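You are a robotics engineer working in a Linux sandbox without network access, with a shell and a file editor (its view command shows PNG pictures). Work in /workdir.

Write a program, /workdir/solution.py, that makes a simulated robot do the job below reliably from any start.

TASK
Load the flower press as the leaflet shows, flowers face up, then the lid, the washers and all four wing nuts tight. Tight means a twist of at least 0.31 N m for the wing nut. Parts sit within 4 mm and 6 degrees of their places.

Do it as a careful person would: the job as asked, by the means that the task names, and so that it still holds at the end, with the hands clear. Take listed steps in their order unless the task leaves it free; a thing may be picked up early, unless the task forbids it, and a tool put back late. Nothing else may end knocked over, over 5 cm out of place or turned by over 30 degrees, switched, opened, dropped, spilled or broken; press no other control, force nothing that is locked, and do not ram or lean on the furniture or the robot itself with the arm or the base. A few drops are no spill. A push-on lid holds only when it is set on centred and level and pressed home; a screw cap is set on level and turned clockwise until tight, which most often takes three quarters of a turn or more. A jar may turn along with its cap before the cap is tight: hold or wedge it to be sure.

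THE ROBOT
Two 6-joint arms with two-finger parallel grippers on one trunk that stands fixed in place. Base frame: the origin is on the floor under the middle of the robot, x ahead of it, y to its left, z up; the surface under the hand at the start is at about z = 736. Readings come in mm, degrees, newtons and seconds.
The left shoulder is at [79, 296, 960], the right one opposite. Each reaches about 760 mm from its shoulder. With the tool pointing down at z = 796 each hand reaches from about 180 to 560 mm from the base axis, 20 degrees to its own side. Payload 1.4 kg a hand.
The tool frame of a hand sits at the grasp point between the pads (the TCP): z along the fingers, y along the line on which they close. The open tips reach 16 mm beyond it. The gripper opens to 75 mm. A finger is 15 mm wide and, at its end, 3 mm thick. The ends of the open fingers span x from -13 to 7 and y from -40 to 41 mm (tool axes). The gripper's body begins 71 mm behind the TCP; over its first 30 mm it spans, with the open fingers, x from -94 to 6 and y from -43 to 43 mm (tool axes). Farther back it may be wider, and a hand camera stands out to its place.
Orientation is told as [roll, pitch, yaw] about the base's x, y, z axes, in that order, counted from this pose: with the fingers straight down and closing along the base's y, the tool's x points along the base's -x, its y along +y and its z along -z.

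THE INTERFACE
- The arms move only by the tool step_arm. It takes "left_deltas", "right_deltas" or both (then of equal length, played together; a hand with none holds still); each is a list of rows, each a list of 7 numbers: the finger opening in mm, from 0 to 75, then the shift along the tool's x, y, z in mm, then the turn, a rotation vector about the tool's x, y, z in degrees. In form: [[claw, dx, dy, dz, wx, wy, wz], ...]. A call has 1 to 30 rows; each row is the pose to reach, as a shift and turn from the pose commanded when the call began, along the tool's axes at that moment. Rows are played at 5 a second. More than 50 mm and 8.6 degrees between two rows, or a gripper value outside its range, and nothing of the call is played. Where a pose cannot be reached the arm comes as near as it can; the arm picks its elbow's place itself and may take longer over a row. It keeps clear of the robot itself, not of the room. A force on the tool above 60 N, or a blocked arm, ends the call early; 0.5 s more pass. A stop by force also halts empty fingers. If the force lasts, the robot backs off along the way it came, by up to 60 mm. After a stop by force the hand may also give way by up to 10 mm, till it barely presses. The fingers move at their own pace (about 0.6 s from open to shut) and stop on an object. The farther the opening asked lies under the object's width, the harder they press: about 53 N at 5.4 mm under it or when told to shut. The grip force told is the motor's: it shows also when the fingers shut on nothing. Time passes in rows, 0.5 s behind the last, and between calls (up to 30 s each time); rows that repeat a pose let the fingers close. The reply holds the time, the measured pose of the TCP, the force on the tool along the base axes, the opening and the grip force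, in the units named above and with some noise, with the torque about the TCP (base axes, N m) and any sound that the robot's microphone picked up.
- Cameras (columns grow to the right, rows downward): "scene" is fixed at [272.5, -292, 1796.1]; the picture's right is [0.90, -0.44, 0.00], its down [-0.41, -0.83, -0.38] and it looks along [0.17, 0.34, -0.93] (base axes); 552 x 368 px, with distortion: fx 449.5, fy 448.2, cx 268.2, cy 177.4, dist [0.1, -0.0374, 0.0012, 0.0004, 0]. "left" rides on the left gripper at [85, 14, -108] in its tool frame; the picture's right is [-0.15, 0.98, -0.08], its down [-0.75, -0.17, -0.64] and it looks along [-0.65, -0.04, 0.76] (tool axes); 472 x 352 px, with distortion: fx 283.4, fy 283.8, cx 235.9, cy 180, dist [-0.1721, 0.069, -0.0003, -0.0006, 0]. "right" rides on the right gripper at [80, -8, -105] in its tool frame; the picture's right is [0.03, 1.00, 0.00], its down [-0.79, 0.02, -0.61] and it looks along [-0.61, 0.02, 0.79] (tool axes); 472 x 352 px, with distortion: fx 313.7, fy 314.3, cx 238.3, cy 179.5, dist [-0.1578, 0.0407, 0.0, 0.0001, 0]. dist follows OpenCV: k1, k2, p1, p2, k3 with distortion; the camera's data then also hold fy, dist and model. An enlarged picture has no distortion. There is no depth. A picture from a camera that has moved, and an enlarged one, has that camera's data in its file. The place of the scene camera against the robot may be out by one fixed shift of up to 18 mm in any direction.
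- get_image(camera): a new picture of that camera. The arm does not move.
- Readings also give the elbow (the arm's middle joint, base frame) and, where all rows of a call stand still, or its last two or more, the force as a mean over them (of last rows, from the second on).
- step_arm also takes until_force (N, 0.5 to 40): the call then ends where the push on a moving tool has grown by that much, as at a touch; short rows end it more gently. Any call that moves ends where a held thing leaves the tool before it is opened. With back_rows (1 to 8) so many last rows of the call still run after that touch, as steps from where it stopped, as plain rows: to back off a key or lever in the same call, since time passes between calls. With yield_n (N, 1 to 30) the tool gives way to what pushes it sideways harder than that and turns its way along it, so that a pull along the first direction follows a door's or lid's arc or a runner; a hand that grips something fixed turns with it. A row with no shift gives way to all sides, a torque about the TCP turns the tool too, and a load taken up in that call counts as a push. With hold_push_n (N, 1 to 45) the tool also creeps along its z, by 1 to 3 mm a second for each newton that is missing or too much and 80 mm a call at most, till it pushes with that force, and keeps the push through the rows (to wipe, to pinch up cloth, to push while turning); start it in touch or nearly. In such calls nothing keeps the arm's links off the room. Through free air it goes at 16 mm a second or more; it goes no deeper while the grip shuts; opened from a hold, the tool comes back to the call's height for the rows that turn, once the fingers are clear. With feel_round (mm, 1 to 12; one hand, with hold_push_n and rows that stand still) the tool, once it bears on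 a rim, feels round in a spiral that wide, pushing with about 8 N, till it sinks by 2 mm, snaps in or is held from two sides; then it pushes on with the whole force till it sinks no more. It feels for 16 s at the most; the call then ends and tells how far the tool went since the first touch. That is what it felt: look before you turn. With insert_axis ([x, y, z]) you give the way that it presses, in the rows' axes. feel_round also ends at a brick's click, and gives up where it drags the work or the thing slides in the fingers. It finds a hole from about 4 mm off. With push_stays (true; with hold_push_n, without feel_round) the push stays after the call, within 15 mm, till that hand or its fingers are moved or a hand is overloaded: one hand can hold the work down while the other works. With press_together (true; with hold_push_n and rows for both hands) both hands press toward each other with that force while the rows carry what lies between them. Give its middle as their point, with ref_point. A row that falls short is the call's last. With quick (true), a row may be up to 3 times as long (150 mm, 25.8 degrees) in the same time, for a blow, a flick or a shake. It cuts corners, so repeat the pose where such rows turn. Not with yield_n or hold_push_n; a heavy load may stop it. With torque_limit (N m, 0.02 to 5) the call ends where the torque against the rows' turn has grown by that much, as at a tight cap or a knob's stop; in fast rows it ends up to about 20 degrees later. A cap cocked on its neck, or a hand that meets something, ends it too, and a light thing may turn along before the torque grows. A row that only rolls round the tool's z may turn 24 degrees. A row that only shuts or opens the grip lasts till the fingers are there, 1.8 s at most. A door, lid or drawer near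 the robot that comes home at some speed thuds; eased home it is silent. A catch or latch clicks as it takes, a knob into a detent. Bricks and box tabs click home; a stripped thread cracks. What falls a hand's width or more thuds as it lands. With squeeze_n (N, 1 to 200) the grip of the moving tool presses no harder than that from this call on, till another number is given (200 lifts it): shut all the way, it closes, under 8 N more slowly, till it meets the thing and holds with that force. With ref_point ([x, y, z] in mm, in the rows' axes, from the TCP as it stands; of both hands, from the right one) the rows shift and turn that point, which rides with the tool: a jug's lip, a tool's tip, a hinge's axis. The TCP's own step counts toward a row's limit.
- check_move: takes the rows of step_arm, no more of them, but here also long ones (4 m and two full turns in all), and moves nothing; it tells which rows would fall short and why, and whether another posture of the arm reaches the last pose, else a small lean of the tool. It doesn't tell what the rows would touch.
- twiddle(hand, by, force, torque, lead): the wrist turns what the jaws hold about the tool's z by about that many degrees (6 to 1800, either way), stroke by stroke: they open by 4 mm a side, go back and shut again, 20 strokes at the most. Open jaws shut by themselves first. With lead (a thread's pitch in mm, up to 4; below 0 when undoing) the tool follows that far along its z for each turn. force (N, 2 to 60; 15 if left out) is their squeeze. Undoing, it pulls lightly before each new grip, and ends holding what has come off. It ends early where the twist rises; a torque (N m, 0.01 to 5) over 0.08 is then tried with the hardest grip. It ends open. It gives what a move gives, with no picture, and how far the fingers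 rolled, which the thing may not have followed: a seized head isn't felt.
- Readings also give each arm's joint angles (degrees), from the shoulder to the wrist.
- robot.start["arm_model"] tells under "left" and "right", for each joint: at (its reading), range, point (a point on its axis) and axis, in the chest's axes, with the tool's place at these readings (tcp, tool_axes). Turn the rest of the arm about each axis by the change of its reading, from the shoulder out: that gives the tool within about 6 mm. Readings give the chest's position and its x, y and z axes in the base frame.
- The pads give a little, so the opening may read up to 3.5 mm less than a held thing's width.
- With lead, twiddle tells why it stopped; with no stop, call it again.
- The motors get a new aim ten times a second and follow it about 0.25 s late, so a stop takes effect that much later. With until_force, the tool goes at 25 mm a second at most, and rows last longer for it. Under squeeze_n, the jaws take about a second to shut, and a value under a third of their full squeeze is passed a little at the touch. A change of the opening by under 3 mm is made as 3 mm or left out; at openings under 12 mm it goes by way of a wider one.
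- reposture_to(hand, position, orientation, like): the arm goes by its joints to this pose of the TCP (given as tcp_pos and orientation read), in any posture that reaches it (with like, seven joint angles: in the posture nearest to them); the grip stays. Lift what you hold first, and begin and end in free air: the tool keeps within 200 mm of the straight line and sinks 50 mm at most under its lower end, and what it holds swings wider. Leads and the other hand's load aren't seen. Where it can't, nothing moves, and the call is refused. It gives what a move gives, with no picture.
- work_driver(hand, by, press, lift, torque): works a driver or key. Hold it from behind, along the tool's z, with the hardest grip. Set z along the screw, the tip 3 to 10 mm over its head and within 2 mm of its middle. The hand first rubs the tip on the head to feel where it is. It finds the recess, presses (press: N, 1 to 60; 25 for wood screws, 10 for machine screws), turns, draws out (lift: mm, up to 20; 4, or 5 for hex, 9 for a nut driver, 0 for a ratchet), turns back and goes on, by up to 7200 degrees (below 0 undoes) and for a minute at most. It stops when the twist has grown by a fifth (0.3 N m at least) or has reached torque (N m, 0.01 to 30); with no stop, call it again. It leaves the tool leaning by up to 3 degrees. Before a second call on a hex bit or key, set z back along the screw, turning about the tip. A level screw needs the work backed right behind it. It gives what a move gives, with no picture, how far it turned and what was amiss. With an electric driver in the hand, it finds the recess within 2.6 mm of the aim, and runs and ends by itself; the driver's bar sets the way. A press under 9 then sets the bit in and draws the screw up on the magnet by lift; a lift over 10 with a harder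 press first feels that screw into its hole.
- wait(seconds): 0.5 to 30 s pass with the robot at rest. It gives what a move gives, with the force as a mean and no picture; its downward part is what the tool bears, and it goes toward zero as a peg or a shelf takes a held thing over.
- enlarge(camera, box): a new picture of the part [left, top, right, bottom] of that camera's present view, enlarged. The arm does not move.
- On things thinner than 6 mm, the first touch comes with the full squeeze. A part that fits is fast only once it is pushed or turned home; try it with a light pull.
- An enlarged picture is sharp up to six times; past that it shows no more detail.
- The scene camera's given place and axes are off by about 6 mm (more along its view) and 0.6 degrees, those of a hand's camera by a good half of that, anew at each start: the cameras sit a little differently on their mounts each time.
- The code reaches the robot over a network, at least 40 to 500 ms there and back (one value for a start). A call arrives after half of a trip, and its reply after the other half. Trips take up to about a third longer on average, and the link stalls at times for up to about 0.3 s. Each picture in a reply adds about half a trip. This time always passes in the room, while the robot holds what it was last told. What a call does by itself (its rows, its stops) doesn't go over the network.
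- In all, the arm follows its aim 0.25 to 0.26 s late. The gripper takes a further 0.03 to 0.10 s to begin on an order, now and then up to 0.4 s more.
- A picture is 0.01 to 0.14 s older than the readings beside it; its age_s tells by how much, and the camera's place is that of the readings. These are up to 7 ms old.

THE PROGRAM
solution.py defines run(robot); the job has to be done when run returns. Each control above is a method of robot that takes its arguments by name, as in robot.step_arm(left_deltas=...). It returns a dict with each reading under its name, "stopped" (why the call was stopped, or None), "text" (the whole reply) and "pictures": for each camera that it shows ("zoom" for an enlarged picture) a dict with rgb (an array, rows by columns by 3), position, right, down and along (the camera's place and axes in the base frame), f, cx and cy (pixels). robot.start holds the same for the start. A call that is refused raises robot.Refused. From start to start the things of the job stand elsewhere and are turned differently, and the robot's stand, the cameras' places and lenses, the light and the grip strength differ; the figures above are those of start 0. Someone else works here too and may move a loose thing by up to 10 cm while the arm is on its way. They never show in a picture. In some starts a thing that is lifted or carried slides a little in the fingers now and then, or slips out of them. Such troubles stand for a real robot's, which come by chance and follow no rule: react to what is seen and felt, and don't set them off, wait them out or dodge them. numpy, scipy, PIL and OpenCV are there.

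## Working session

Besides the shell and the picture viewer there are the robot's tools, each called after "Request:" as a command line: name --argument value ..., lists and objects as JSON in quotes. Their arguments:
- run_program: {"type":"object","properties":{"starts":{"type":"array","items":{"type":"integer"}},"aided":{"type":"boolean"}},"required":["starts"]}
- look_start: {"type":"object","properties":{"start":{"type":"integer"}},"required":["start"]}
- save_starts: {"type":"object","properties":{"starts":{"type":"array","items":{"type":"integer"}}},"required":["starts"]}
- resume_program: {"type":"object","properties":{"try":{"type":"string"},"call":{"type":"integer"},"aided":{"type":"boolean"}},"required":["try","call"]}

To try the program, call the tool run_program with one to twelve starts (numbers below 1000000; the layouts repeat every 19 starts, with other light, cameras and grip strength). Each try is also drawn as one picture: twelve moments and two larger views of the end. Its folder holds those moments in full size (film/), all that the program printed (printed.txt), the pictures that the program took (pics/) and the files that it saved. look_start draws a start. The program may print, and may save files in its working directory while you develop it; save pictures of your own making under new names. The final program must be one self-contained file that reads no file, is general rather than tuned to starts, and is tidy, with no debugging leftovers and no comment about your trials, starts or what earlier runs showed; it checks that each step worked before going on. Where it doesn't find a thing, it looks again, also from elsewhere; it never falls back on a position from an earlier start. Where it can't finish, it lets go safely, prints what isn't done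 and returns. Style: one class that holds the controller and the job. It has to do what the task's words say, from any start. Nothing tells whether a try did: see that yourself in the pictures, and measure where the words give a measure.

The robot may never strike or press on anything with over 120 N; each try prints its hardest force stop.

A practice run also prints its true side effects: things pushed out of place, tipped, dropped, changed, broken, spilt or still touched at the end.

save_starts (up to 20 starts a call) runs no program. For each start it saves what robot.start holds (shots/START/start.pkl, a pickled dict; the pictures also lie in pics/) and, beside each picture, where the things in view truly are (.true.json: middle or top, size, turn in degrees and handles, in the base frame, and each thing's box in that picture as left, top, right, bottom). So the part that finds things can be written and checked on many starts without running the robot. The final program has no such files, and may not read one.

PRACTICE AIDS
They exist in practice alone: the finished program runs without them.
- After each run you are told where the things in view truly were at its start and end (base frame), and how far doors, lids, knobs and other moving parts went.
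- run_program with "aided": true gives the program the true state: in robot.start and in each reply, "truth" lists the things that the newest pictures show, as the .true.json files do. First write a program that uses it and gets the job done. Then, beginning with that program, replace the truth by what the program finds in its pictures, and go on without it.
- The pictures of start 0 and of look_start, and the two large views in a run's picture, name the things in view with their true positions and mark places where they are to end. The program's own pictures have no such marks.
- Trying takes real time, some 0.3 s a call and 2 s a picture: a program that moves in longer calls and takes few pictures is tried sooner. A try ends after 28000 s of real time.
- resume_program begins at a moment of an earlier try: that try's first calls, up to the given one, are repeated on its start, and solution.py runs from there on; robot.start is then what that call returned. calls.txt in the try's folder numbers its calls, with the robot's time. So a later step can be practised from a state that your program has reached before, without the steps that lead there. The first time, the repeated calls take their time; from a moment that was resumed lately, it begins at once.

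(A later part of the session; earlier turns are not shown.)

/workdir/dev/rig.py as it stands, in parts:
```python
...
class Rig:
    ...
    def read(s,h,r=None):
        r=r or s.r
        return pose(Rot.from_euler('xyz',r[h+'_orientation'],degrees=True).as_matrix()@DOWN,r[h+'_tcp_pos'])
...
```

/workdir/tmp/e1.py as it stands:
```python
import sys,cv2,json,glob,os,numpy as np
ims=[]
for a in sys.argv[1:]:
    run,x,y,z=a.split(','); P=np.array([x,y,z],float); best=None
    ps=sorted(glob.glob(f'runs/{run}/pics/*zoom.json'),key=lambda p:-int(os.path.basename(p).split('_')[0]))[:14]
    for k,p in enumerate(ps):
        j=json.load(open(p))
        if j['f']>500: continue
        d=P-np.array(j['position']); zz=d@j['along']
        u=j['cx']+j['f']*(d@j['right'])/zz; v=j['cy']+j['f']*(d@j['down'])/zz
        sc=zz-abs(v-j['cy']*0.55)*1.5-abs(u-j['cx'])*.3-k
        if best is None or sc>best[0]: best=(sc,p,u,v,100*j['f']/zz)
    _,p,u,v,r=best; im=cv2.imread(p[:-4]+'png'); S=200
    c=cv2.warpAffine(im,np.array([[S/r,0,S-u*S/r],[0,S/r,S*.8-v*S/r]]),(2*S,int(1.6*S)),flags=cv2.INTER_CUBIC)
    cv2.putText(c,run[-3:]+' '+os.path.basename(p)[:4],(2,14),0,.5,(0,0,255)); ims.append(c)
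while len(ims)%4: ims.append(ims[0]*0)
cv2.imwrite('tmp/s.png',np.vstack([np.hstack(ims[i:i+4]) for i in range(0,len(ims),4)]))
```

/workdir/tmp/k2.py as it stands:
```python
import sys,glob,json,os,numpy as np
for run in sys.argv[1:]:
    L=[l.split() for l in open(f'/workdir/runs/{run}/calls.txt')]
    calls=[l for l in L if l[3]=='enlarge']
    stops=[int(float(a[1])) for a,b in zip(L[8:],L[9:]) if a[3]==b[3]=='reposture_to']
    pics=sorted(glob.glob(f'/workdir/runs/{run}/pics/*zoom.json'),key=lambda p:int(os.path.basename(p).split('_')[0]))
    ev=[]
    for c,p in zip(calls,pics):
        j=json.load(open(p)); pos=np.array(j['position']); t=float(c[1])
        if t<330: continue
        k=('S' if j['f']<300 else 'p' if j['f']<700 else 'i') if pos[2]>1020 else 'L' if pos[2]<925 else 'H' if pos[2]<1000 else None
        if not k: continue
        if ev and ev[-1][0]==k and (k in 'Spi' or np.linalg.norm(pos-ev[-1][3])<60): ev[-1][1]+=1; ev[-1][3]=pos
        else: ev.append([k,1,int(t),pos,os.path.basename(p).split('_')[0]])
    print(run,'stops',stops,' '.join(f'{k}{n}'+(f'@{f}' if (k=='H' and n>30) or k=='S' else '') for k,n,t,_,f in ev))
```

Request:
run_program --starts '[135,136,137,138,139,140,141,142,143,144,145,146]'

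```text
start 135: the program ran to its end; ended at 3779 s after 2564 calls; force stops 0; side effects: none; picture: runs/057_start135/film.png
truly, at the start (base frame, mm): flower press base middle [502.0, 67.0, 776.0], turned -108.0 degrees; spacer card middle [503.0, 394.0, 754.0], turned 80.0 degrees; daisy blotter middle [540.0, 239.0, 754.0], turned 87.0 degrees; spacer card middle [613.0, 220.0, 754.0], turned -96.0 degrees; pansy blotter middle [470.0, 255.0, 754.0], turned 91.0 degrees; spacer card middle [575.0, 378.0, 754.0], turned -95.0 degrees; fern blotter middle [396.0, 272.0, 754.0], turned 85.0 degrees; spacer card middle [648.0, 362.0, 754.0], turned 78.0 degrees; flower press lid middle [539.0, -144.0, 771.0], turned 139.0 degrees; thick washer middle [494.0, -204.0, 753.0], turned -106.0 degrees; thick washer middle [476.0, -257.0, 753.0], turned 46.0 degrees; wing nut middle [393.0, -76.0, 744.0], turned 82.0 degrees; wing nut middle [389.0, -238.0, 748.0], turned 158.0 degrees; wing nut middle [355.0, -144.0, 744.0], turned -26.0 degrees; wing nut middle [406.0, -212.0, 751.0], turned 140.0 degrees; blotter tray middle [521.0, 314.0, 745.0], turned -102.0 degrees
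truly, at the end (base frame, mm): flower press base middle [372.0, 21.0, 776.0], turned -76.0 degrees; spacer card middle [373.0, 22.0, 760.0], turned -76.0 degrees; daisy blotter middle [373.0, 21.0, 764.0], turned -76.0 degrees; spacer card middle [372.0, 23.0, 776.0], turned 104.0 degrees; pansy blotter middle [373.0, 22.0, 772.0], turned -76.0 degrees; spacer card middle [372.0, 23.0, 768.0], turned 104.0 degrees; fern blotter middle [372.0, 23.0, 780.0], turned -76.0 degrees; spacer card middle [372.0, 22.0, 784.0], turned -76.0 degrees; flower press lid middle [372.0, 22.0, 804.0], turned -76.0 degrees; thick washer middle [414.0, -23.0, 797.0], turned -160.0 degrees; thick washer middle [355.0, -37.0, 797.0], turned 79.0 degrees; wing nut middle [413.0, -23.0, 808.0], turned 147.0 degrees; wing nut middle [356.0, -37.0, 808.0], turned 69.0 degrees; wing nut middle [331.0, 66.0, 808.0], turned 147.0 degrees; wing nut middle [388.0, 80.0, 808.0], turned 173.0 degrees; blotter tray middle [524.0, 314.0, 745.0], turned -102.0 degrees
The press is loaded and its four wing nuts are tight.

start 136: the program ran to its end; ended at 3108 s after 1836 calls; force stops 0; side effects: none; picture: runs/057_start136/film.png
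truly, at the start (base frame, mm): flower press base middle [521.0, 99.0, 777.0], turned 5.0 degrees; spacer card middle [536.0, 461.0, 758.0], turned 101.0 degrees; daisy blotter middle [394.0, 290.0, 758.0], turned -81.0 degrees; spacer card middle [628.0, 320.0, 758.0], turned -79.0 degrees; fern blotter middle [472.0, 303.0, 758.0], turned 88.0 degrees; spacer card middle [462.0, 446.0, 758.0], turned -78.0 degrees; pansy blotter middle [549.0, 307.0, 758.0], turned -73.0 degrees; spacer card middle [610.0, 466.0, 758.0], turned 91.0 degrees; flower press lid middle [587.0, -119.0, 773.0], turned 45.0 degrees; thick washer middle [523.0, -71.0, 757.0], turned 112.0 degrees; thick washer middle [567.0, -241.0, 757.0], turned 96.0 degrees; wing nut middle [381.0, -16.0, 751.0], turned -101.0 degrees; wing nut middle [326.0, -133.0, 751.0], turned 116.0 degrees; wing nut middle [475.0, -233.0, 754.0], turned -54.0 degrees; wing nut middle [497.0, -265.0, 754.0], turned 54.0 degrees; blotter tray middle [504.0, 378.0, 749.0], turned -84.0 degrees
truly, at the end (base frame, mm): flower press base middle [346.0, 18.0, 777.0], turned 113.0 degrees; spacer card middle [345.0, 18.0, 770.0], turned -67.0 degrees; daisy blotter middle [347.0, 17.0, 767.0], turned -67.0 degrees; spacer card middle [346.0, 18.0, 785.0], turned -67.0 degrees; fern blotter middle [346.0, 18.0, 774.0], turned -67.0 degrees; spacer card middle [345.0, 18.0, 763.0], turned 113.0 degrees; pansy blotter middle [345.0, 19.0, 782.0], turned -67.0 degrees; spacer card middle [346.0, 19.0, 778.0], turned -67.0 degrees; flower press lid middle [346.0, 18.0, 803.0], turned 113.0 degrees; thick washer middle [391.0, -17.0, 797.0], turned 117.0 degrees; thick washer middle [339.0, -39.0, 797.0], turned -10.0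 degrees; wing nut middle [301.0, 53.0, 807.0], turned -48.0 degrees; wing nut middle [391.0, -17.0, 807.0], turned 108.0 degrees; wing nut middle [352.0, 74.0, 807.0], turned -50.0 degrees; wing nut middle [340.0, -39.0, 808.0], turned 66.0 degrees; blotter tray middle [503.0, 376.0, 749.0], turned -83.0 degrees
The press is loaded and its four wing nuts are tight.

start 137: the program ran to its end; ended at 3048 s after 2032 calls; force stops 0; side effects: none; picture: runs/057_start137/film.png
truly, at the start (base frame, mm): flower press base middle [517.0, 9.0, 781.0], turned 95.0 degrees; spacer card middle [440.0, 213.0, 759.0], turned -104.0 degrees; daisy blotter middle [650.0, 171.0, 759.0], turned -87.0 degrees; spacer card middle [578.0, 187.0, 759.0], turned 86.0 degrees; pansy blotter middle [603.0, 325.0, 759.0], turned -109.0 degrees; spacer card middle [529.0, 335.0, 759.0], turned 69.0 degrees; fern blotter middle [672.0, 310.0, 759.0], turned 78.0 degrees; spacer card middle [510.0, 200.0, 759.0], turned 81.0 degrees; flower press lid middle [575.0, -191.0, 777.0], turned -20.0 degrees; thick washer middle [506.0, -137.0, 760.0], turned -99.0 degrees; thick washer middle [503.0, -251.0, 760.0], turned 86.0 degrees; thick washer middle [501.0, -301.0, 760.0], turned -86.0 degrees; wing nut middle [388.0, -92.0, 750.0], turned 32.0 degrees; wing nut middle [358.0, -389.0, 750.0], turned 25.0 degrees; wing nut middle [351.0, -227.0, 750.0], turned -117.0 degrees; wing nut middle [413.0, -298.0, 757.0], turned -174.0 degrees
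truly, at the end (base frame, mm): flower press base middle [360.0, -3.0, 781.0], turned 92.0 degrees; spacer card middle [359.0, -3.0, 766.0], turned -88.0 degrees; daisy blotter middle [359.0, -3.0, 770.0], turned 92.0 degrees; pansy blotter middle [360.0, -2.0, 778.0], turned 92.0 degrees; spacer card middle [360.0, -4.0, 782.0], turned -88.0 degrees; fern blotter middle [359.0, -3.0, 786.0], turned 92.0 degrees; spacer card middle [361.0, -3.0, 774.0], turned 92.0 degrees; flower press lid middle [359.0, -3.0, 809.0], turned 92.0 degrees; thick washer middle [388.0, 50.0, 802.0], turned -10.0 degrees; wing nut middle [329.0, 48.0, 813.0], turned -125.0 degrees; wing nut middle [332.0, -57.0, 813.0], turned 28.0 degrees; wing nut middle [387.0, 50.0, 813.0], turned 56.0 degrees; wing nut middle [391.0, -55.0, 813.0], turned 161.0 degrees; iron middle [358.0, 801.0, 964.0], turned -94.0 degrees; blotter tray middle [548.0, 265.0, 751.0], turned -100.0 degrees; wing nut tray middle [514.0, -219.0, 751.0], turned -91.0 degrees
The press is loaded and its four wing nuts are tight.

start 138: the program ran to its end; ended at 3592 s after 1921 calls; force stops 0; side effects: none; picture: runs/057_start138/film.png
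truly, at the start (base frame, mm): flower press base middle [514.0, 19.0, 778.0], turned -158.0 degrees; spacer card middle [510.0, 232.0, 760.0], turned -86.0 degrees; daisy blotter middle [664.0, 246.0, 760.0], turned 96.0 degrees; spacer card middle [570.0, 378.0, 760.0], turned 89.0 degrees; pansy blotter middle [491.0, 372.0, 760.0], turned -84.0 degrees; spacer card middle [593.0, 242.0, 760.0], turned 98.0 degrees; fern blotter middle [438.0, 223.0, 760.0], turned 84.0 degrees; spacer card middle [645.0, 394.0, 760.0], turned 100.0 degrees; flower press lid middle [640.0, -186.0, 773.0], turned 98.0 degrees; thick washer middle [547.0, -109.0, 759.0], turned -75.0 degrees; thick washer middle [558.0, -158.0, 759.0], turned -81.0 degrees; thick washer middle [567.0, -213.0, 759.0], turned 101.0 degrees; thick washer middle [574.0, -264.0, 759.0], turned 84.0 degrees; wing nut middle [454.0, 87.0, 752.0], turned -82.0 degrees; wing nut middle [478.0, -201.0, 756.0], turned 68.0 degrees; wing nut middle [406.0, -181.0, 752.0], turned 178.0 degrees
truly, at the end (base frame, mm): flower press base middle [347.0, -6.0, 778.0], turned -73.0 degrees; spacer card middle [348.0, -5.0, 764.0], turned -73.0 degrees; daisy blotter middle [348.0, -5.0, 768.0], turned 107.0 degrees; spacer card middle [346.0, -6.0, 771.0], turned -73.0 degrees; pansy blotter middle [347.0, -5.0, 775.0], turned 107.0 degrees; spacer card middle [347.0, -6.0, 779.0], turned 107.0 degrees; fern blotter middle [347.0, -6.0, 782.0], turned 107.0 degrees; spacer card middle [347.0, -5.0, 786.0], turned -73.0 degrees; flower press lid middle [347.0, -6.0, 804.0], turned 108.0 degrees; thick washer middle [335.0, -60.0, 798.0], turned -168.0 degrees; wing nut middle [336.0, -60.0, 807.0], turned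 163.0 degrees; wing nut middle [388.0, -44.0, 808.0], turned -64.0 degrees; wing nut middle [307.0, 33.0, 807.0], turned 78.0 degrees; wing nut middle [359.0, 49.0, 807.0], turned -124.0 degrees; iron middle [297.0, 787.0, 954.0], turned -86.0 degrees; blotter tray middle [538.0, 308.0, 751.0], turned -80.0 degrees
The press is loaded and its four wing nuts are tight.

start 139: the program ran to its end; ended at 2767 s after 1697 calls; force stops 0; side effects: none; picture: runs/057_start139/film.png
truly, at the start (base frame, mm): flower press base middle [523.0, 34.0, 778.0], turned 130.0 degrees; spacer card middle [420.0, 225.0, 758.0], turned 78.0 degrees; daisy blotter middle [499.0, 221.0, 758.0], turned -88.0 degrees; spacer card middle [573.0, 217.0, 758.0], turned -81.0 degrees; pansy blotter middle [649.0, 209.0, 758.0], turned -66.0 degrees; spacer card middle [505.0, 366.0, 758.0], turned -96.0 degrees; fern blotter middle [655.0, 358.0, 758.0], turned -102.0 degrees; spacer card middle [579.0, 362.0, 758.0], turned -107.0 degrees; flower press lid middle [529.0, -264.0, 774.0], turned 52.0 degrees; thick washer middle [485.0, -143.0, 757.0], turned -97.0 degrees; thick washer middle [486.0, -199.0, 757.0], turned -77.0 degrees; wing nut middle [352.0, 188.0, 751.0], turned 27.0 degrees; wing nut middle [318.0, -256.0, 751.0], turned 131.0 degrees; wing nut middle [392.0, -241.0, 755.0], turned -50.0 degrees; wing nut middle [415.0, -282.0, 755.0], turned -31.0 degrees; wing nut tray middle [498.0, -226.0, 749.0], turned -89.0 degrees
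truly, at the end (base frame, mm): flower press base middle [372.0, -11.0, 778.0], turned 87.0 degrees; spacer card middle [371.0, -11.0, 763.0], turned 87.0 degrees; daisy blotter middle [372.0, -11.0, 767.0], turned -93.0 degrees; spacer card middle [372.0, -11.0, 771.0], turned 87.0 degrees; fern blotter middle [371.0, -12.0, 782.0], turned -93.0 degrees; spacer card middle [372.0, -12.0, 786.0], turned 87.0 degrees; flower press lid middle [372.0, -12.0, 804.0], turned 87.0 degrees; thick washer middle [342.0, -59.0, 797.0], turned 94.0 degrees; wing nut middle [347.0, 40.0, 807.0], turned 88.0 degrees; wing nut middle [397.0, -62.0, 808.0], turned 95.0 degrees; wing nut middle [402.0, 37.0, 808.0], turned -11.0 degrees; wing nut middle [342.0, -60.0, 807.0], turned -53.0 degrees; blotter tray middle [539.0, 292.0, 749.0], turned -96.0 degrees; wing nut tray middle [499.0, -226.0, 749.0], turned -89.0 degrees
The press is loaded and its four wing nuts are tight.

start 140: the program ran to its end; ended at 2830 s after 1697 calls; force stops 0; side effects: none; picture: runs/057_start140/film.png
truly, at the start (base frame, mm): flower press base middle [550.0, -29.0, 772.0], turned -172.0 degrees; spacer card middle [544.0, 323.0, 750.0], turned 92.0 degrees; daisy blotter middle [627.0, 328.0, 750.0], turned -92.0 degrees; spacer card middle [624.0, 175.0, 750.0], turned 102.0 degrees; pansy blotter middle [388.0, 174.0, 750.0], turned 96.0 degrees; spacer card middle [471.0, 320.0, 750.0], turned 98.0 degrees; fern blotter middle [549.0, 174.0, 750.0], turned -75.0 degrees; spacer card middle [469.0, 178.0, 750.0], turned 105.0 degrees; flower press lid middle [625.0, -170.0, 764.0], turned 116.0 degrees; thick washer middle [533.0, -156.0, 749.0], turned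 -67.0 degrees; thick washer middle [553.0, -212.0, 749.0], turned -73.0 degrees; thick washer middle [570.0, -269.0, 749.0], turned 97.0 degrees; thick washer middle [586.0, -319.0, 749.0], turned -79.0 degrees; wing nut middle [367.0, -112.0, 743.0], turned -9.0 degrees; wing nut middle [352.0, -293.0, 743.0], turned 158.0 degrees; wing nut middle [462.0, -236.0, 747.0], turned 49.0 degrees
truly, at the end (base frame, mm): flower press base middle [391.0, -7.0, 772.0], turned -92.0 degrees; spacer card middle [391.0, -6.0, 772.0], turned -92.0 degrees; daisy blotter middle [391.0, -7.0, 760.0], turned 88.0 degrees; pansy blotter middle [391.0, -7.0, 768.0], turned 88.0 degrees; spacer card middle [391.0, -7.0, 764.0], turned -92.0 degrees; fern blotter middle [392.0, -7.0, 776.0], turned 89.0 degrees; spacer card middle [391.0, -7.0, 756.0], turned 88.0 degrees; flower press lid middle [392.0, -7.0, 799.0], turned 89.0 degrees; thick washer middle [420.0, -61.0, 793.0], turned 13.0 degrees; wing nut middle [363.0, 46.0, 803.0], turned 0.0 degrees; wing nut middle [419.0, -61.0, 803.0], turned -29.0 degrees; wing nut middle [422.0, 45.0, 803.0], turned 29.0 degrees; wing nut middle [360.0, -60.0, 803.0], turned -133.0 degrees; iron middle [303.0, 752.0, 945.0], turned -87.0 degrees; blotter tray middle [501.0, 255.0, 741.0], turned -89.0 degrees; wing nut tray middle [572.0, -235.0, 741.0], turned -73.0 degrees
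The press is loaded and its four wing nuts are tight.

start 141: the program ran to its end; ended at 3426 s after 1892 calls; force stops 0; side effects: none; picture: runs/057_start141/film.png
truly, at the start (base frame, mm): flower press base middle [527.0, 5.0, 780.0], turned -180.0 degrees; spacer card middle [550.0, 395.0, 759.0], turned 76.0 degrees; daisy blotter middle [481.0, 246.0, 759.0], turned -84.0 degrees; spacer card middle [565.0, 247.0, 759.0], turned 95.0 degrees; fern blotter middle [477.0, 396.0, 759.0], turned -95.0 degrees; spacer card middle [404.0, 243.0, 759.0], turned -75.0 degrees; pansy blotter middle [636.0, 252.0, 759.0], turned 98.0 degrees; spacer card middle [636.0, 399.0, 759.0], turned -87.0 degrees; flower press lid middle [655.0, -147.0, 774.0], turned -156.0 degrees; thick washer middle [553.0, -118.0, 760.0], turned -86.0 degrees; thick washer middle [557.0, -177.0, 760.0], turned 102.0 degrees; thick washer middle [561.0, -228.0, 760.0], turned 85.0 degrees; thick washer middle [565.0, -285.0, 760.0], turned -85.0 degrees; wing nut middle [475.0, -124.0, 757.0], turned 111.0 degrees; wing nut middle [412.0, -264.0, 752.0], turned 13.0 degrees; wing nut middle [438.0, -198.0, 752.0], turned -54.0 degrees
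truly, at the end (base frame, mm): flower press base middle [354.0, -1.0, 780.0], turned -78.0 degrees; spacer card middle [353.0, -1.0, 773.0], turned -78.0 degrees; daisy blotter middle [353.0, -1.0, 769.0], turned -78.0 degrees; spacer card middle [354.0, -1.0, 780.0], turned 103.0 degrees; fern blotter middle [354.0, -2.0, 777.0], turned -77.0 degrees; spacer card middle [355.0, -1.0, 765.0], turned -77.0 degrees; pansy blotter middle [353.0, -2.0, 784.0], turned -78.0 degrees; spacer card middle [354.0, -1.0, 788.0], turned 102.0 degrees; flower press lid middle [353.0, -1.0, 807.0], turned -78.0 degrees; thick washer middle [315.0, 43.0, 800.0], turned -161.0 degrees; thick washer middle [393.0, -45.0, 800.0], turned -130.0 degrees; thick washer middle [337.0, -57.0, 800.0], turned -178.0 degrees; wing nut middle [371.0, 55.0, 811.0], turned -42.0 degrees; wing nut middle [393.0, -45.0, 811.0], turned -56.0 degrees; wing nut middle [337.0, -57.0, 811.0], turned -43.0 degrees; iron middle [275.0, 793.0, 965.0], turned -86.0 degrees
The press is loaded and its four wing nuts are tight.

start 142: the program ran to its end; ended at 3198 s after 1876 calls; force stops 0; side effects: none; picture: runs/057_start142/film.png
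truly, at the start (base frame, mm): flower press base middle [551.0, 95.0, 779.0], turned -169.0 degrees; spacer card middle [412.0, 228.0, 759.0], turned -87.0 degrees; daisy blotter middle [643.0, 247.0, 759.0], turned 93.0 degrees; spacer card middle [630.0, 392.0, 759.0], turned -95.0 degrees; fern blotter middle [490.0, 235.0, 759.0], turned -87.0 degrees; spacer card middle [482.0, 381.0, 759.0], turned -99.0 degrees; pansy blotter middle [556.0, 384.0, 759.0], turned -84.0 degrees; spacer card middle [568.0, 246.0, 759.0], turned 99.0 degrees; flower press lid middle [589.0, -135.0, 775.0], turned 157.0 degrees; thick washer middle [527.0, -176.0, 759.0], turned -79.0 degrees; thick washer middle [537.0, -224.0, 759.0], turned 99.0 degrees; thick washer middle [549.0, -276.0, 759.0], turned 78.0 degrees; wing nut middle [351.0, -30.0, 752.0], turned -4.0 degrees; wing nut middle [413.0, -287.0, 752.0], turned -100.0 degrees; wing nut middle [326.0, -179.0, 752.0], turned 27.0 degrees; wing nut middle [476.0, -288.0, 756.0], turned 51.0 degrees
truly, at the end (base frame, mm): flower press base middle [347.0, -15.0, 779.0], turned -105.0 degrees; spacer card middle [346.0, -15.0, 764.0], turned -105.0 degrees; spacer card middle [346.0, -15.0, 779.0], turned -105.0 degrees; fern blotter middle [347.0, -15.0, 775.0], turned -104.0 degrees; spacer card middle [346.0, -14.0, 772.0], turned 76.0 degrees; pansy blotter middle [346.0, -15.0, 783.0], turned -105.0 degrees; spacer card middle [347.0, -16.0, 786.0], turned -105.0 degrees; flower press lid middle [347.0, -15.0, 804.0], turned -104.0 degrees; thick washer middle [308.0, -55.0, 798.0], turned -51.0 degrees; wing nut middle [361.0, -69.0, 808.0], turned -156.0 degrees; wing nut middle [386.0, 26.0, 808.0],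 turned 57.0 degrees; wing nut middle [332.0, 40.0, 808.0], turned 65.0 degrees; wing nut middle [308.0, -56.0, 808.0], turned -153.0 degrees; blotter tray middle [523.0, 310.0, 750.0], turned -84.0 degrees; iron middle [297.0, 828.0, 960.0], turned -88.0 degrees; wing nut tray middle [543.0, -199.0, 751.0], turned -79.0 degrees
The press is loaded and its four wing nuts are tight.

start 143: the program ran to its end; ended at 3028 s after 1961 calls; force stops 0; side effects: none; picture: runs/057_start143/film.png
truly, at the start (base frame, mm): flower press base middle [528.0, 14.0, 778.0], turned 104.0 degrees; spacer card middle [615.0, 334.0, 757.0], turned -89.0 degrees; daisy blotter middle [674.0, 176.0, 757.0], turned 75.0 degrees; spacer card middle [446.0, 204.0, 757.0], turned -107.0 degrees; pansy blotter middle [599.0, 193.0, 757.0], turned 81.0 degrees; spacer card middle [540.0, 346.0, 757.0], turned -98.0 degrees; fern blotter middle [694.0, 329.0, 757.0], turned 104.0 degrees; spacer card middle [523.0, 197.0, 757.0], turned 88.0 degrees; flower press lid middle [605.0, -173.0, 774.0], turned -52.0 degrees; thick washer middle [552.0, -204.0, 757.0], turned -80.0 degrees; thick washer middle [562.0, -260.0, 757.0], turned -80.0 degrees; thick washer middle [574.0, -322.0, 757.0], turned -79.0 degrees; wing nut middle [457.0, -170.0, 754.0], turned 93.0 degrees; wing nut middle [482.0, -242.0, 751.0], turned -167.0 degrees; wing nut middle [412.0, -313.0, 748.0], turned 78.0 degrees; wing nut middle [494.0, -320.0, 754.0], turned -57.0 degrees
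truly, at the end (base frame, mm): flower press base middle [374.0, -9.0, 778.0], turned 91.0 degrees; spacer card middle [374.0, -10.0, 786.0], turned -90.0 degrees; spacer card middle [374.0, -8.0, 763.0], turned 90.0 degrees; spacer card middle [375.0, -9.0, 778.0], turned 90.0 degrees; fern blotter middle [374.0, -9.0, 782.0], turned 90.0 degrees; flower press lid middle [374.0, -10.0, 804.0], turned -89.0 degrees; thick washer middle [346.0, -60.0, 798.0], turned 11.0 degrees; wing nut middle [345.0, 41.0, 808.0], turned 46.0 degrees; wing nut middle [346.0, -61.0, 808.0], turned 108.0 degrees; wing nut middle [402.0, 42.0, 808.0], turned 49.0 degrees; wing nut middle [403.0, -60.0, 808.0], turned 101.0 degrees; iron middle [344.0, 780.0, 958.0], turned -89.0 degrees; blotter tray middle [567.0, 271.0, 748.0], turned -97.0 degrees; wing nut tray middle [566.0, -229.0, 749.0], turned -81.0 degrees
The press is loaded and its four wing nuts are tight.

start 144: the program ran to its end; ended at 2772 s after 1778 calls; force stops 0; side effects: none; picture: runs/057_start144/film.png
truly, at the start (base frame, mm): flower press base middle [498.0, 190.0, 780.0], turned -157.0 degrees; spacer card middle [351.0, 377.0, 762.0], turned -85.0 degrees; daisy blotter middle [427.0, 522.0, 762.0], turned 91.0 degrees; spacer card middle [584.0, 383.0, 762.0], turned 83.0 degrees; pansy blotter middle [579.0, 520.0, 762.0], turned -94.0 degrees; spacer card middle [433.0, 377.0, 762.0], turned 100.0 degrees; fern blotter middle [505.0, 526.0, 762.0], turned 94.0 degrees; spacer card middle [511.0, 381.0, 762.0], turned 91.0 degrees; flower press lid middle [571.0, -53.0, 777.0], turned 62.0 degrees; thick washer middle [527.0, 3.0, 761.0], turned 86.0 degrees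; thick washer middle [522.0, -50.0, 761.0], turned 82.0 degrees; thick washer middle [522.0, -110.0, 761.0], turned 75.0 degrees; thick washer middle [519.0, -161.0, 761.0], turned 80.0 degrees; wing nut middle [435.0, -10.0, 758.0], turned -112.0 degrees; wing nut middle [469.0, -234.0, 754.0], turned 81.0 degrees; wing nut middle [328.0, -192.0, 754.0], turned 24.0 degrees
truly, at the end (base frame, mm): flower press base middle [359.0, -4.0, 780.0], turned -101.0 degrees; spacer card middle [359.0, -4.0, 766.0], turned 79.0 degrees; daisy blotter middle [359.0, -5.0, 769.0], turned -101.0 degrees; spacer card middle [359.0, -4.0, 788.0], turned -101.0 degrees; pansy blotter middle [359.0, -5.0, 777.0], turned -101.0 degrees; spacer card middle [360.0, -5.0, 773.0], turned -101.0 degrees; fern blotter middle [360.0, -4.0, 784.0], turned -101.0 degrees; spacer card middle [359.0, -4.0, 780.0], turned -101.0 degrees; flower press lid middle [359.0, -4.0, 805.0], turned 79.0 degrees; thick washer middle [324.0, -46.0, 799.0], turned -139.0 degrees; thick washer middle [395.0, 39.0, 799.0], turned 132.0 degrees; thick washer middle [341.0, 49.0, 799.0], turned -33.0 degrees; wing nut middle [377.0, -57.0, 809.0], turned -127.0 degrees; wing nut middle [323.0, -47.0, 809.0], turned -156.0 degrees; wing nut middle [341.0, 48.0, 809.0], turned 7.0 degrees; wing nut middle [395.0, 38.0, 809.0], turned -32.0 degrees
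The press is loaded and its four wing nuts are tight.

start 145: the program ran to its end; ended at 3021 s after 1925 calls; force stops 0; side effects: none; picture: runs/057_start145/film.png
truly, at the start (base frame, mm): flower press base middle [525.0, 169.0, 776.0], turned 153.0 degrees; spacer card middle [441.0, 357.0, 755.0], turned 101.0 degrees; daisy blotter middle [649.0, 492.0, 755.0], turned 90.0 degrees; spacer card middle [658.0, 352.0, 755.0], turned -75.0 degrees; pansy blotter middle [513.0, 353.0, 755.0], turned 94.0 degrees; spacer card middle [508.0, 497.0, 755.0], turned -83.0 degrees; fern blotter middle [579.0, 355.0, 755.0], turned 93.0 degrees; spacer card middle [583.0, 495.0, 755.0], turned -91.0 degrees; flower press lid middle [586.0, -76.0, 770.0], turned -117.0 degrees; thick washer middle [525.0, -1.0, 753.0], turned 89.0 degrees; thick washer middle [523.0, -57.0, 753.0], turned 100.0 degrees; thick washer middle [529.0, -179.0, 753.0], turned -83.0 degrees; wing nut middle [367.0, 35.0, 747.0], turned 135.0 degrees; wing nut middle [394.0, -138.0, 747.0], turned 43.0 degrees; wing nut middle [290.0, -215.0, 747.0], turned 103.0 degrees; wing nut middle [438.0, -191.0, 751.0], turned -21.0 degrees
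truly, at the end (base frame, mm): flower press base middle [339.0, -1.0, 776.0], turned -83.0 degrees; spacer card middle [340.0, -1.0, 760.0], turned -83.0 degrees; daisy blotter middle [338.0, -1.0, 764.0], turned -83.0 degrees; spacer card middle [339.0, -1.0, 784.0], turned 97.0 degrees; pansy blotter middle [339.0, -1.0, 772.0], turned -83.0 degrees; spacer card middle [339.0, -2.0, 768.0], turned 97.0 degrees; fern blotter middle [339.0, -2.0, 780.0], turned -83.0 degrees; spacer card middle [340.0, -1.0, 776.0], turned 97.0 degrees; flower press lid middle [339.0, -2.0, 803.0], turned -83.0 degrees; thick washer middle [304.0, 48.0, 797.0], turned 157.0 degrees; thick washer middle [374.0, -50.0, 797.0], turned 164.0 degrees; thick washer middle [362.0, 54.0, 797.0], turned -38.0 degrees; thick washer middle [316.0, -57.0, 796.0], turned -99.0 degrees; wing nut middle [303.0, 48.0, 807.0], turned -23.0 degrees; wing nut middle [317.0, -57.0, 807.0], turned 121.0 degrees; wing nut middle [375.0, -49.0, 807.0], turned -46.0 degrees
The press is loaded and its four wing nuts are tight.

start 146: the program ran to its end; ended at 3024 s after 2156 calls; force stops 0; side effects: none; picture: runs/057_start146/film.png
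truly, at the start (base frame, mm): flower press base middle [511.0, 89.0, 772.0], turned 7.0 degrees; spacer card middle [414.0, 277.0, 755.0], turned -93.0 degrees; daisy blotter middle [513.0, 404.0, 755.0], turned -104.0 degrees; spacer card middle [640.0, 246.0, 755.0], turned -83.0 degrees; pansy blotter middle [590.0, 399.0, 755.0], turned -106.0 degrees; spacer card middle [565.0, 254.0, 755.0], turned 84.0 degrees; fern blotter middle [485.0, 266.0, 755.0], turned -87.0 degrees; spacer card middle [665.0, 385.0, 755.0], turned 80.0 degrees; flower press lid middle [550.0, -118.0, 768.0], turned -109.0 degrees; thick washer middle [496.0, -78.0, 753.0], turned -88.0 degrees; thick washer middle [492.0, -134.0, 754.0], turned -93.0 degrees; thick washer middle [489.0, -191.0, 753.0], turned -85.0 degrees; thick washer middle [485.0, -252.0, 753.0], turned -93.0 degrees; wing nut middle [329.0, -101.0, 744.0], turned -2.0 degrees; wing nut middle [282.0, -140.0, 744.0], turned 35.0 degrees; wing nut middle [301.0, -250.0, 744.0], turned 44.0 degrees
truly, at the end (base frame, mm): flower press base middle [336.0, 41.0, 772.0], turned 105.0 degrees; spacer card middle [337.0, 41.0, 758.0], turned -75.0 degrees; daisy blotter middle [336.0, 41.0, 762.0], turned 105.0 degrees; pansy blotter middle [336.0, 42.0, 769.0], turned 105.0 degrees; spacer card middle [336.0, 41.0, 766.0], turned -75.0 degrees; fern blotter middle [337.0, 41.0, 777.0], turned 105.0 degrees; spacer card middle [336.0, 41.0, 780.0], turned 105.0 degrees; flower press lid middle [336.0, 42.0, 798.0], turned -75.0 degrees; thick washer middle [322.0, -12.0, 792.0], turned 94.0 degrees; thick washer middle [374.0, 2.0, 792.0], turned -156.0 degrees; wing nut middle [298.0, 81.0, 801.0], turned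 53.0 degrees; wing nut middle [323.0, -12.0, 801.0], turned 66.0 degrees; wing nut middle [350.0, 95.0, 801.0], turned -119.0 degrees; wing nut middle [375.0, 2.0, 801.0], turned 46.0 degrees; blotter tray middle [537.0, 333.0, 746.0], turned -98.0 degrees; iron middle [357.0, 842.0, 949.0], turned -94.0 degrees
The press is loaded and its four wing nuts are tight.
```

```bash
cd /workdir; cmp solution.py solution_057.py && echo same; grep -n "^import\|^from" solution.py; grep -n -i "open(\|pickle\|truth\|DEV\|dbg\|trial\|run 0" solution.py; python3 tmp/k2.py 057_start1{35..46} | cut -c1-620; python3 tmp/e1.py 057_start135,372,21,800 057_start136,346,18,800 057_start137,360,-3,805 057_start138,347,-6,800 057_start139,372,-11,800 057_start140,391,-7,795 057_start141,354,-1,802 057_start142,347,-15,800 057_start143,374,-9,800 057_start144,359,-4,801 057_start145,339,-1,799 057_start146,336,41,794
```

```text
same
5:from contextlib import suppress
6:from functools import cache
7:from itertools import permutations, product
8:from types import SimpleNamespace as Record
10:import cv2
11:import numpy as np
12:from scipy import ndimage, sparse
13:from scipy.spatial import ConvexHull
14:from scipy.spatial.transform import Rotation
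057_start135 stops [1135, 1650, 1697, 1744, 1811, 1957, 2004, 2267, 2312, 2358] L6 i4 L6 i1 H1 L3 p2 H1 H2 H1 H2 H1 L5 H10 L6 H2 L5 H10 L6 H2 L5 H10 L6 H2 L5 H10 L6 H2 L5 H7 L6 H2 L5 H7 L6 H2 L5 H10 L6 H2 L4 S6@771 L1 p2 S11@793 p1 H1 L3 p2 H1 L3 H1 H4 H8 S11@893 i4 L5 H9 L2 H2 L5 H9 L5 H9 L5 H9 L5 H11 L5 H9 L5 H9 L5 i1 L5 i1 L5 i1 L5 i2 L5 i1 S11@1425 i2 H1 i4 L5 i1 L5 i2 S33@1568 i4 L6 i1 L5 i1 L5 i1 L5 i2 L7 i1 L6 H11 H2 H24 H2 H24 H24 H2 H2 H4 p2 H2 H22 H2 H4 H2 H2 H4 H2 H2 H4 H2 H4 H2 H9 H4 H5
057_start136 stops [] L1 S6@226 L5 i1 L5 i1 H1 L3 p2 H3 H1 H2 L5 H10 L6 H2 L5 H10 L3 H2 L5 H7 L6 H2 L5 H7 L6 H2 L5 H10 L3 H2 L5 H7 L6 H2 L5 H10 L3 H2 L4 S6@733 L5 L10 H2 S11@790 i1 H1 i1 H1 i1 H1 i1 H1 L5 H11 L5 H9 L5 H9 L5 H5 L2 H2 L5 H9 L5 H9 L5 H15 L1 i1 S11@1109 i1 L6 H5 L2 H2 H2 H24 H2 H24 H24 H4 p2 H24 H2 H4 H2 H2 H4 H2 H2 H12 H2 H5 H4 p2 H2 H2 H5
057_start137 stops [] S2@242 L5 i1 L6 i1 H1 L3 p2 H2 H1 H2 H1 L5 H10 L3 H2 L5 H7 L6 H2 L5 H7 L6 H2 L5 H10 L6 H2 L5 H10 L3 H2 L6 H10 L3 H2 L6 H7 L6 H2 L4 S6@763 L5 H15 S11@839 i4 L5 H5 L2 H2 L6 H9 L6 H11 L5 H9 L5 H11 L5 H9 L7 i1 L5 H9 L5 i1 L5 i1 L5 H11 H2 H22 H2 H22 H46@1561 H4 p2 H2 H4 H2 H2 H4 H2 H2 H4 H2 H8 H2 H7 H4 p2 H2 H2 H4 H5 H4 H2
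057_start138 stops [] i4 L4 S6@225 L5 i2 H1 L3 p2 H2 H1 p1 H2 L5 H7 L6 H2 L5 H10 L6 H2 L5 H13 L6 H2 L5 H7 L6 H2 L5 H7 L6 H2 L5 H7 L6 H2 L5 H10 L6 H2 L4 S6@742 L5 H4 L11 S11@802 i4 L5 H5 L2 H2 L5 H11 L5 H5 L2 H2 L5 H11 L1 i2 L5 H9 L5 H13 L5 H11 S11@1125 i8 L5 H11 H2 H24 H2 H24 H26 H2 H24 H4 p2 H2 H6 H2 H2 H10 H2 H4 H2 H4 H2 H2 H4 p2 H2 H2
057_start139 stops [] L1 i1 L4 S6@254 H1 L3 p2 H2 H1 H2 L5 H10 L3 H2 L5 H7 L6 H2 L5 H7 L6 H2 L5 H10 L3 H2 L5 H7 L6 H2 L5 H7 L6 H2 L5 H7 L6 H2 L4 S6@692 H1 L4 H4 H11 S11@761 i8 L5 H9 L2 H2 L5 H5 L2 H2 L5 H9 L5 H9 L5 H11 L5 H9 L5 H9 L5 H9 H2 H42@1119 H22 H22 H4 p2 H2 H4 H2 H2 H6 H2 H2 H4 H2 H2 H4 H5
057_start140 stops [] L1 S6@225 L5 i1 L4 p2 H1 H2 H1 H3 H1 L5 H10 L6 H2 L5 H7 L6 H2 L5 H7 L6 H2 L5 H7 L6 H2 L5 H7 L15 H2 L5 L13 H2 L5 H7 L6 H2 L4 S6@670 L5 L15 S11@735 H1 i1 H1 i1 H1 i1 H1 L5 H7 L2 H2 L5 H5 L2 H2 L5 H5 L2 H2 L5 H5 L2 H2 L5 H9 L5 H11 L5 H9 L5 H9 H2 H22 H2 H20 H22 H4 p2 H2 H22 H2 H2 H2 H8 H2 H2 H2 H4 H2 H5 H2 H6 H7
057_start141 stops [] i4 L4 S6@238 H1 L3 p2 H2 H2 L5 H10 L3 H2 L5 H10 L3 H2 L5 H10 L3 H2 L5 H7 L6 H2 L5 H10 L3 H2 L5 H10 L3 H2 L6 H10 L3 H2 L4 S6@692 L5 L12 S11@750 i4 L5 H3 L2 H2 L2 H2 H1 L4 H9 L6 H7 L2 H2 L5 H11 L5 H9 L5 H11 L5 H9 L5 H11 H2 H28 H2 H28 H60@1406 H4 p2 H2 H4 H2 H2 H2 H2 H2 H6 H2 H2 H6 H1 L3 p2 H2 H6
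057_start142 stops [593, 594] L3 S6@225 L5 i1 H1 L3 p2 H2 H1 H2 L5 H10 L3 H2 L5 p2 S11@379 p1 L5 L16 H2 L5 H10 L3 H2 L5 H10 L3 H2 L1 p2 L5 H10 L3 H2 L5 H10 L3 H2 L5 H10 L6 H2 L4 S6@721 L5 L18 S11@805 i8 L5 H9 L5 H9 L5 H9 L5 H13 L5 H11 L5 H9 L5 H13 L5 H9 H2 H28 H2 H28 H30 H4 p2 H2 H28 H2 H4 H2 H2 H4 H2 H6 H2 H4 H2
057_start143 stops [] S5@226 H1 L3 p2 H3 H1 H2 L5 H7 L6 H2 L4 p1 L5 H7 L6 H2 L5 H7 L6 H2 L5 H7 L6 H2 L5 H7 L12 H2 L5 H13 L3 H2 L1 p2 L5 H10 L6 H2 L4 S6@725 L6 H19 L3 H2 S11@817 i4 L5 H5 L2 H2 L5 H11 L5 H15 L5 H11 L5 H15 L5 H9 L5 i2 L6 i2 L5 H9 L1 i2 L6 i2 L1 i2 S11@1246 i2 L5 H15 H2 H22 H2 H22 H2 H22 H2 H26 p2 H2 H4 H2 H2 H4 H2 H2 H10 H6
057_start144 stops [] i1 H1 i1 H1 i2 H1 i1 L4 S6@272 L4 S6@298 H2 L2 p2 H2 H1 H2 H1 L5 H10 L6 H2 L5 H7 L6 H2 L5 H7 L6 H2 L5 H16 L3 H2 L5 H7 L6 H2 L5 H7 L6 H2 L5 H7 L6 H2 L4 S6@749 L5 L15 S11@812 i2 H1 i2 L5 H7 L2 H2 L6 H7 L2 H2 L5 H5 L2 H2 L5 H5 L2 H2 L5 H9 L5 H9 L5 H9 L5 H9 H2 H20 H2 H20 H2 H20 H4 p2 H2 H20 H2 H6 H2 H4 p2 H2 H8 H2 H2 H6 H6 H2
057_start145 stops [] p1 H1 p2 i2 H1 i1 H1 i1 H1 S22@266 p1 H1 L4 S6@337 L5 i1 H1 H1 L3 p2 H2 H1 H2 H1 L5 H10 L6 H2 L5 H4 L9 H2 L5 H4 L9 H2 p3 L5 H4 L9 H2 L1 p1 S11@625 p1 L5 H4 L9 H2 L5 H4 L9 H2 L5 H4 L9 H2 L4 S6@801 L5 L21 S11@878 i1 H1 i2 H1 i1 H1 L5 H11 L5 H11 L5 H11 L5 H11 L5 H9 L5 H9 L5 H5 L2 H2 L5 H13 H24 H2 H22 H26 H2 L2 p2 H24 H2 H2 H2 H2 H4 H2 H4 p2 H2 H6 H10 H9 p2 H4 H5
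057_start146 stops [2858, 2883, 2910, 2935] L4 i1 L6 i1 H1 L3 p2 H2 H1 H2 L5 H7 L6 H2 L5 H7 L6 H2 L5 H7 L6 H2 L5 H7 L6 H2 L5 H7 L6 H2 L5 H7 L6 H2 L5 H10 L6 H2 L4 S6@715 H1 L4 H12 S11@780 i5 L5 H7 L2 H2 L5 H5 L2 H2 L5 H5 L2 H2 L5 H5 L2 H2 L5 H11 L5 H11 L5 i1 L7 i1 L5 H9 L5 i1 L5 H9 H2 H20 H2 H20 H22 H4 p2 H22 H2 H2 H2 H2 H2 H2 H2 H4 H2 H6 H2 H5 H4 p2 H2 H2 H2 H2 H2 H2 H2 H2 H2 H2 H2 H2 H2 H2 H2 H2 H2 H2 H2 H2 H2 H2 H2 H2 H2 H2 H2 H2 H5
```

View /workdir/tmp/s.png

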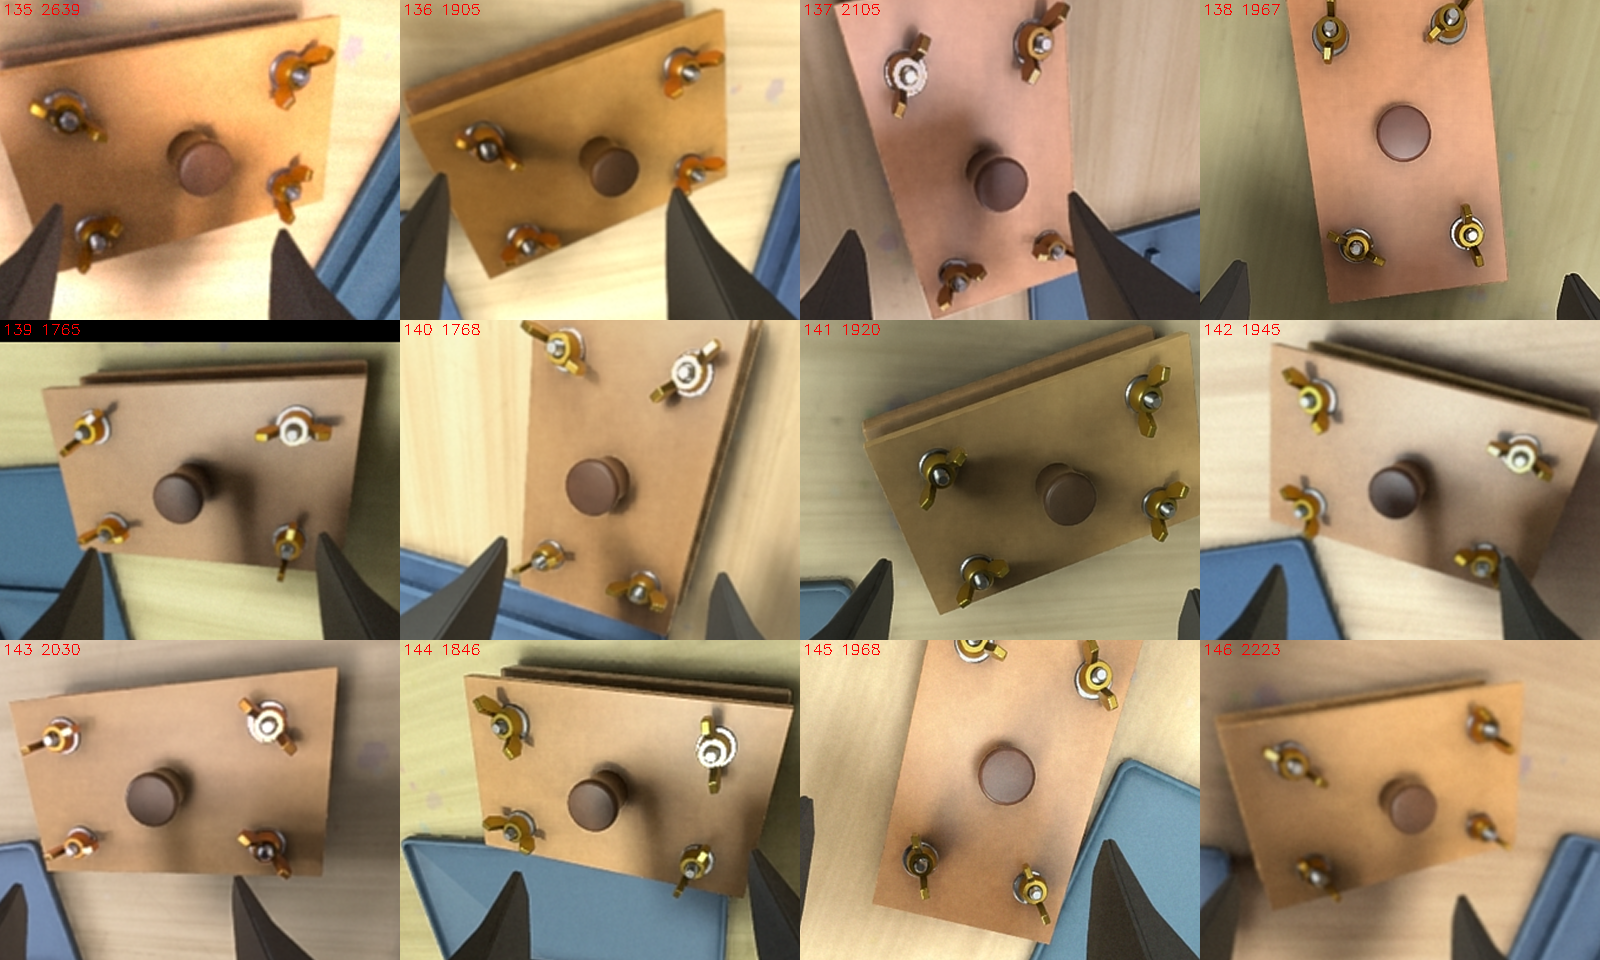

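```bash
cd /workdir && cmp solution.py solution_057.py && echo same && python3 -c "import ast;t=ast.parse(open('solution.py').read());print([ (type(n).__name__,getattr(n,'name','')) for n in t.body if isinstance(n,(ast.ClassDef,ast.FunctionDef))])" && wc -l solution.py && grep -nE "open\(|imwrite|truth|pickle" solution.py | head
```

```text
same
[('FunctionDef', 'rot'), ('FunctionDef', 'rotvec'), ('FunctionDef', 'spin'), ('FunctionDef', 'pose'), ('FunctionDef', 'inverse'), ('FunctionDef', 'apply'), ('FunctionDef', 'shifted'), ('FunctionDef', 'nudged'), ('FunctionDef', 'gap'), ('FunctionDef', 'bearing'), ('FunctionDef', 'lean'), ('FunctionDef', 'wrap'), ('FunctionDef', 'norm'), ('FunctionDef', 'unit'), ('FunctionDef', 'blur'), ('FunctionDef', 'disc'), ('FunctionDef', 'solid'), ('FunctionDef', 'block'), ('FunctionDef', 'post'), ('ClassDef', 'FlowerPress'), ('FunctionDef', 'run')]
2477 solution.py
```

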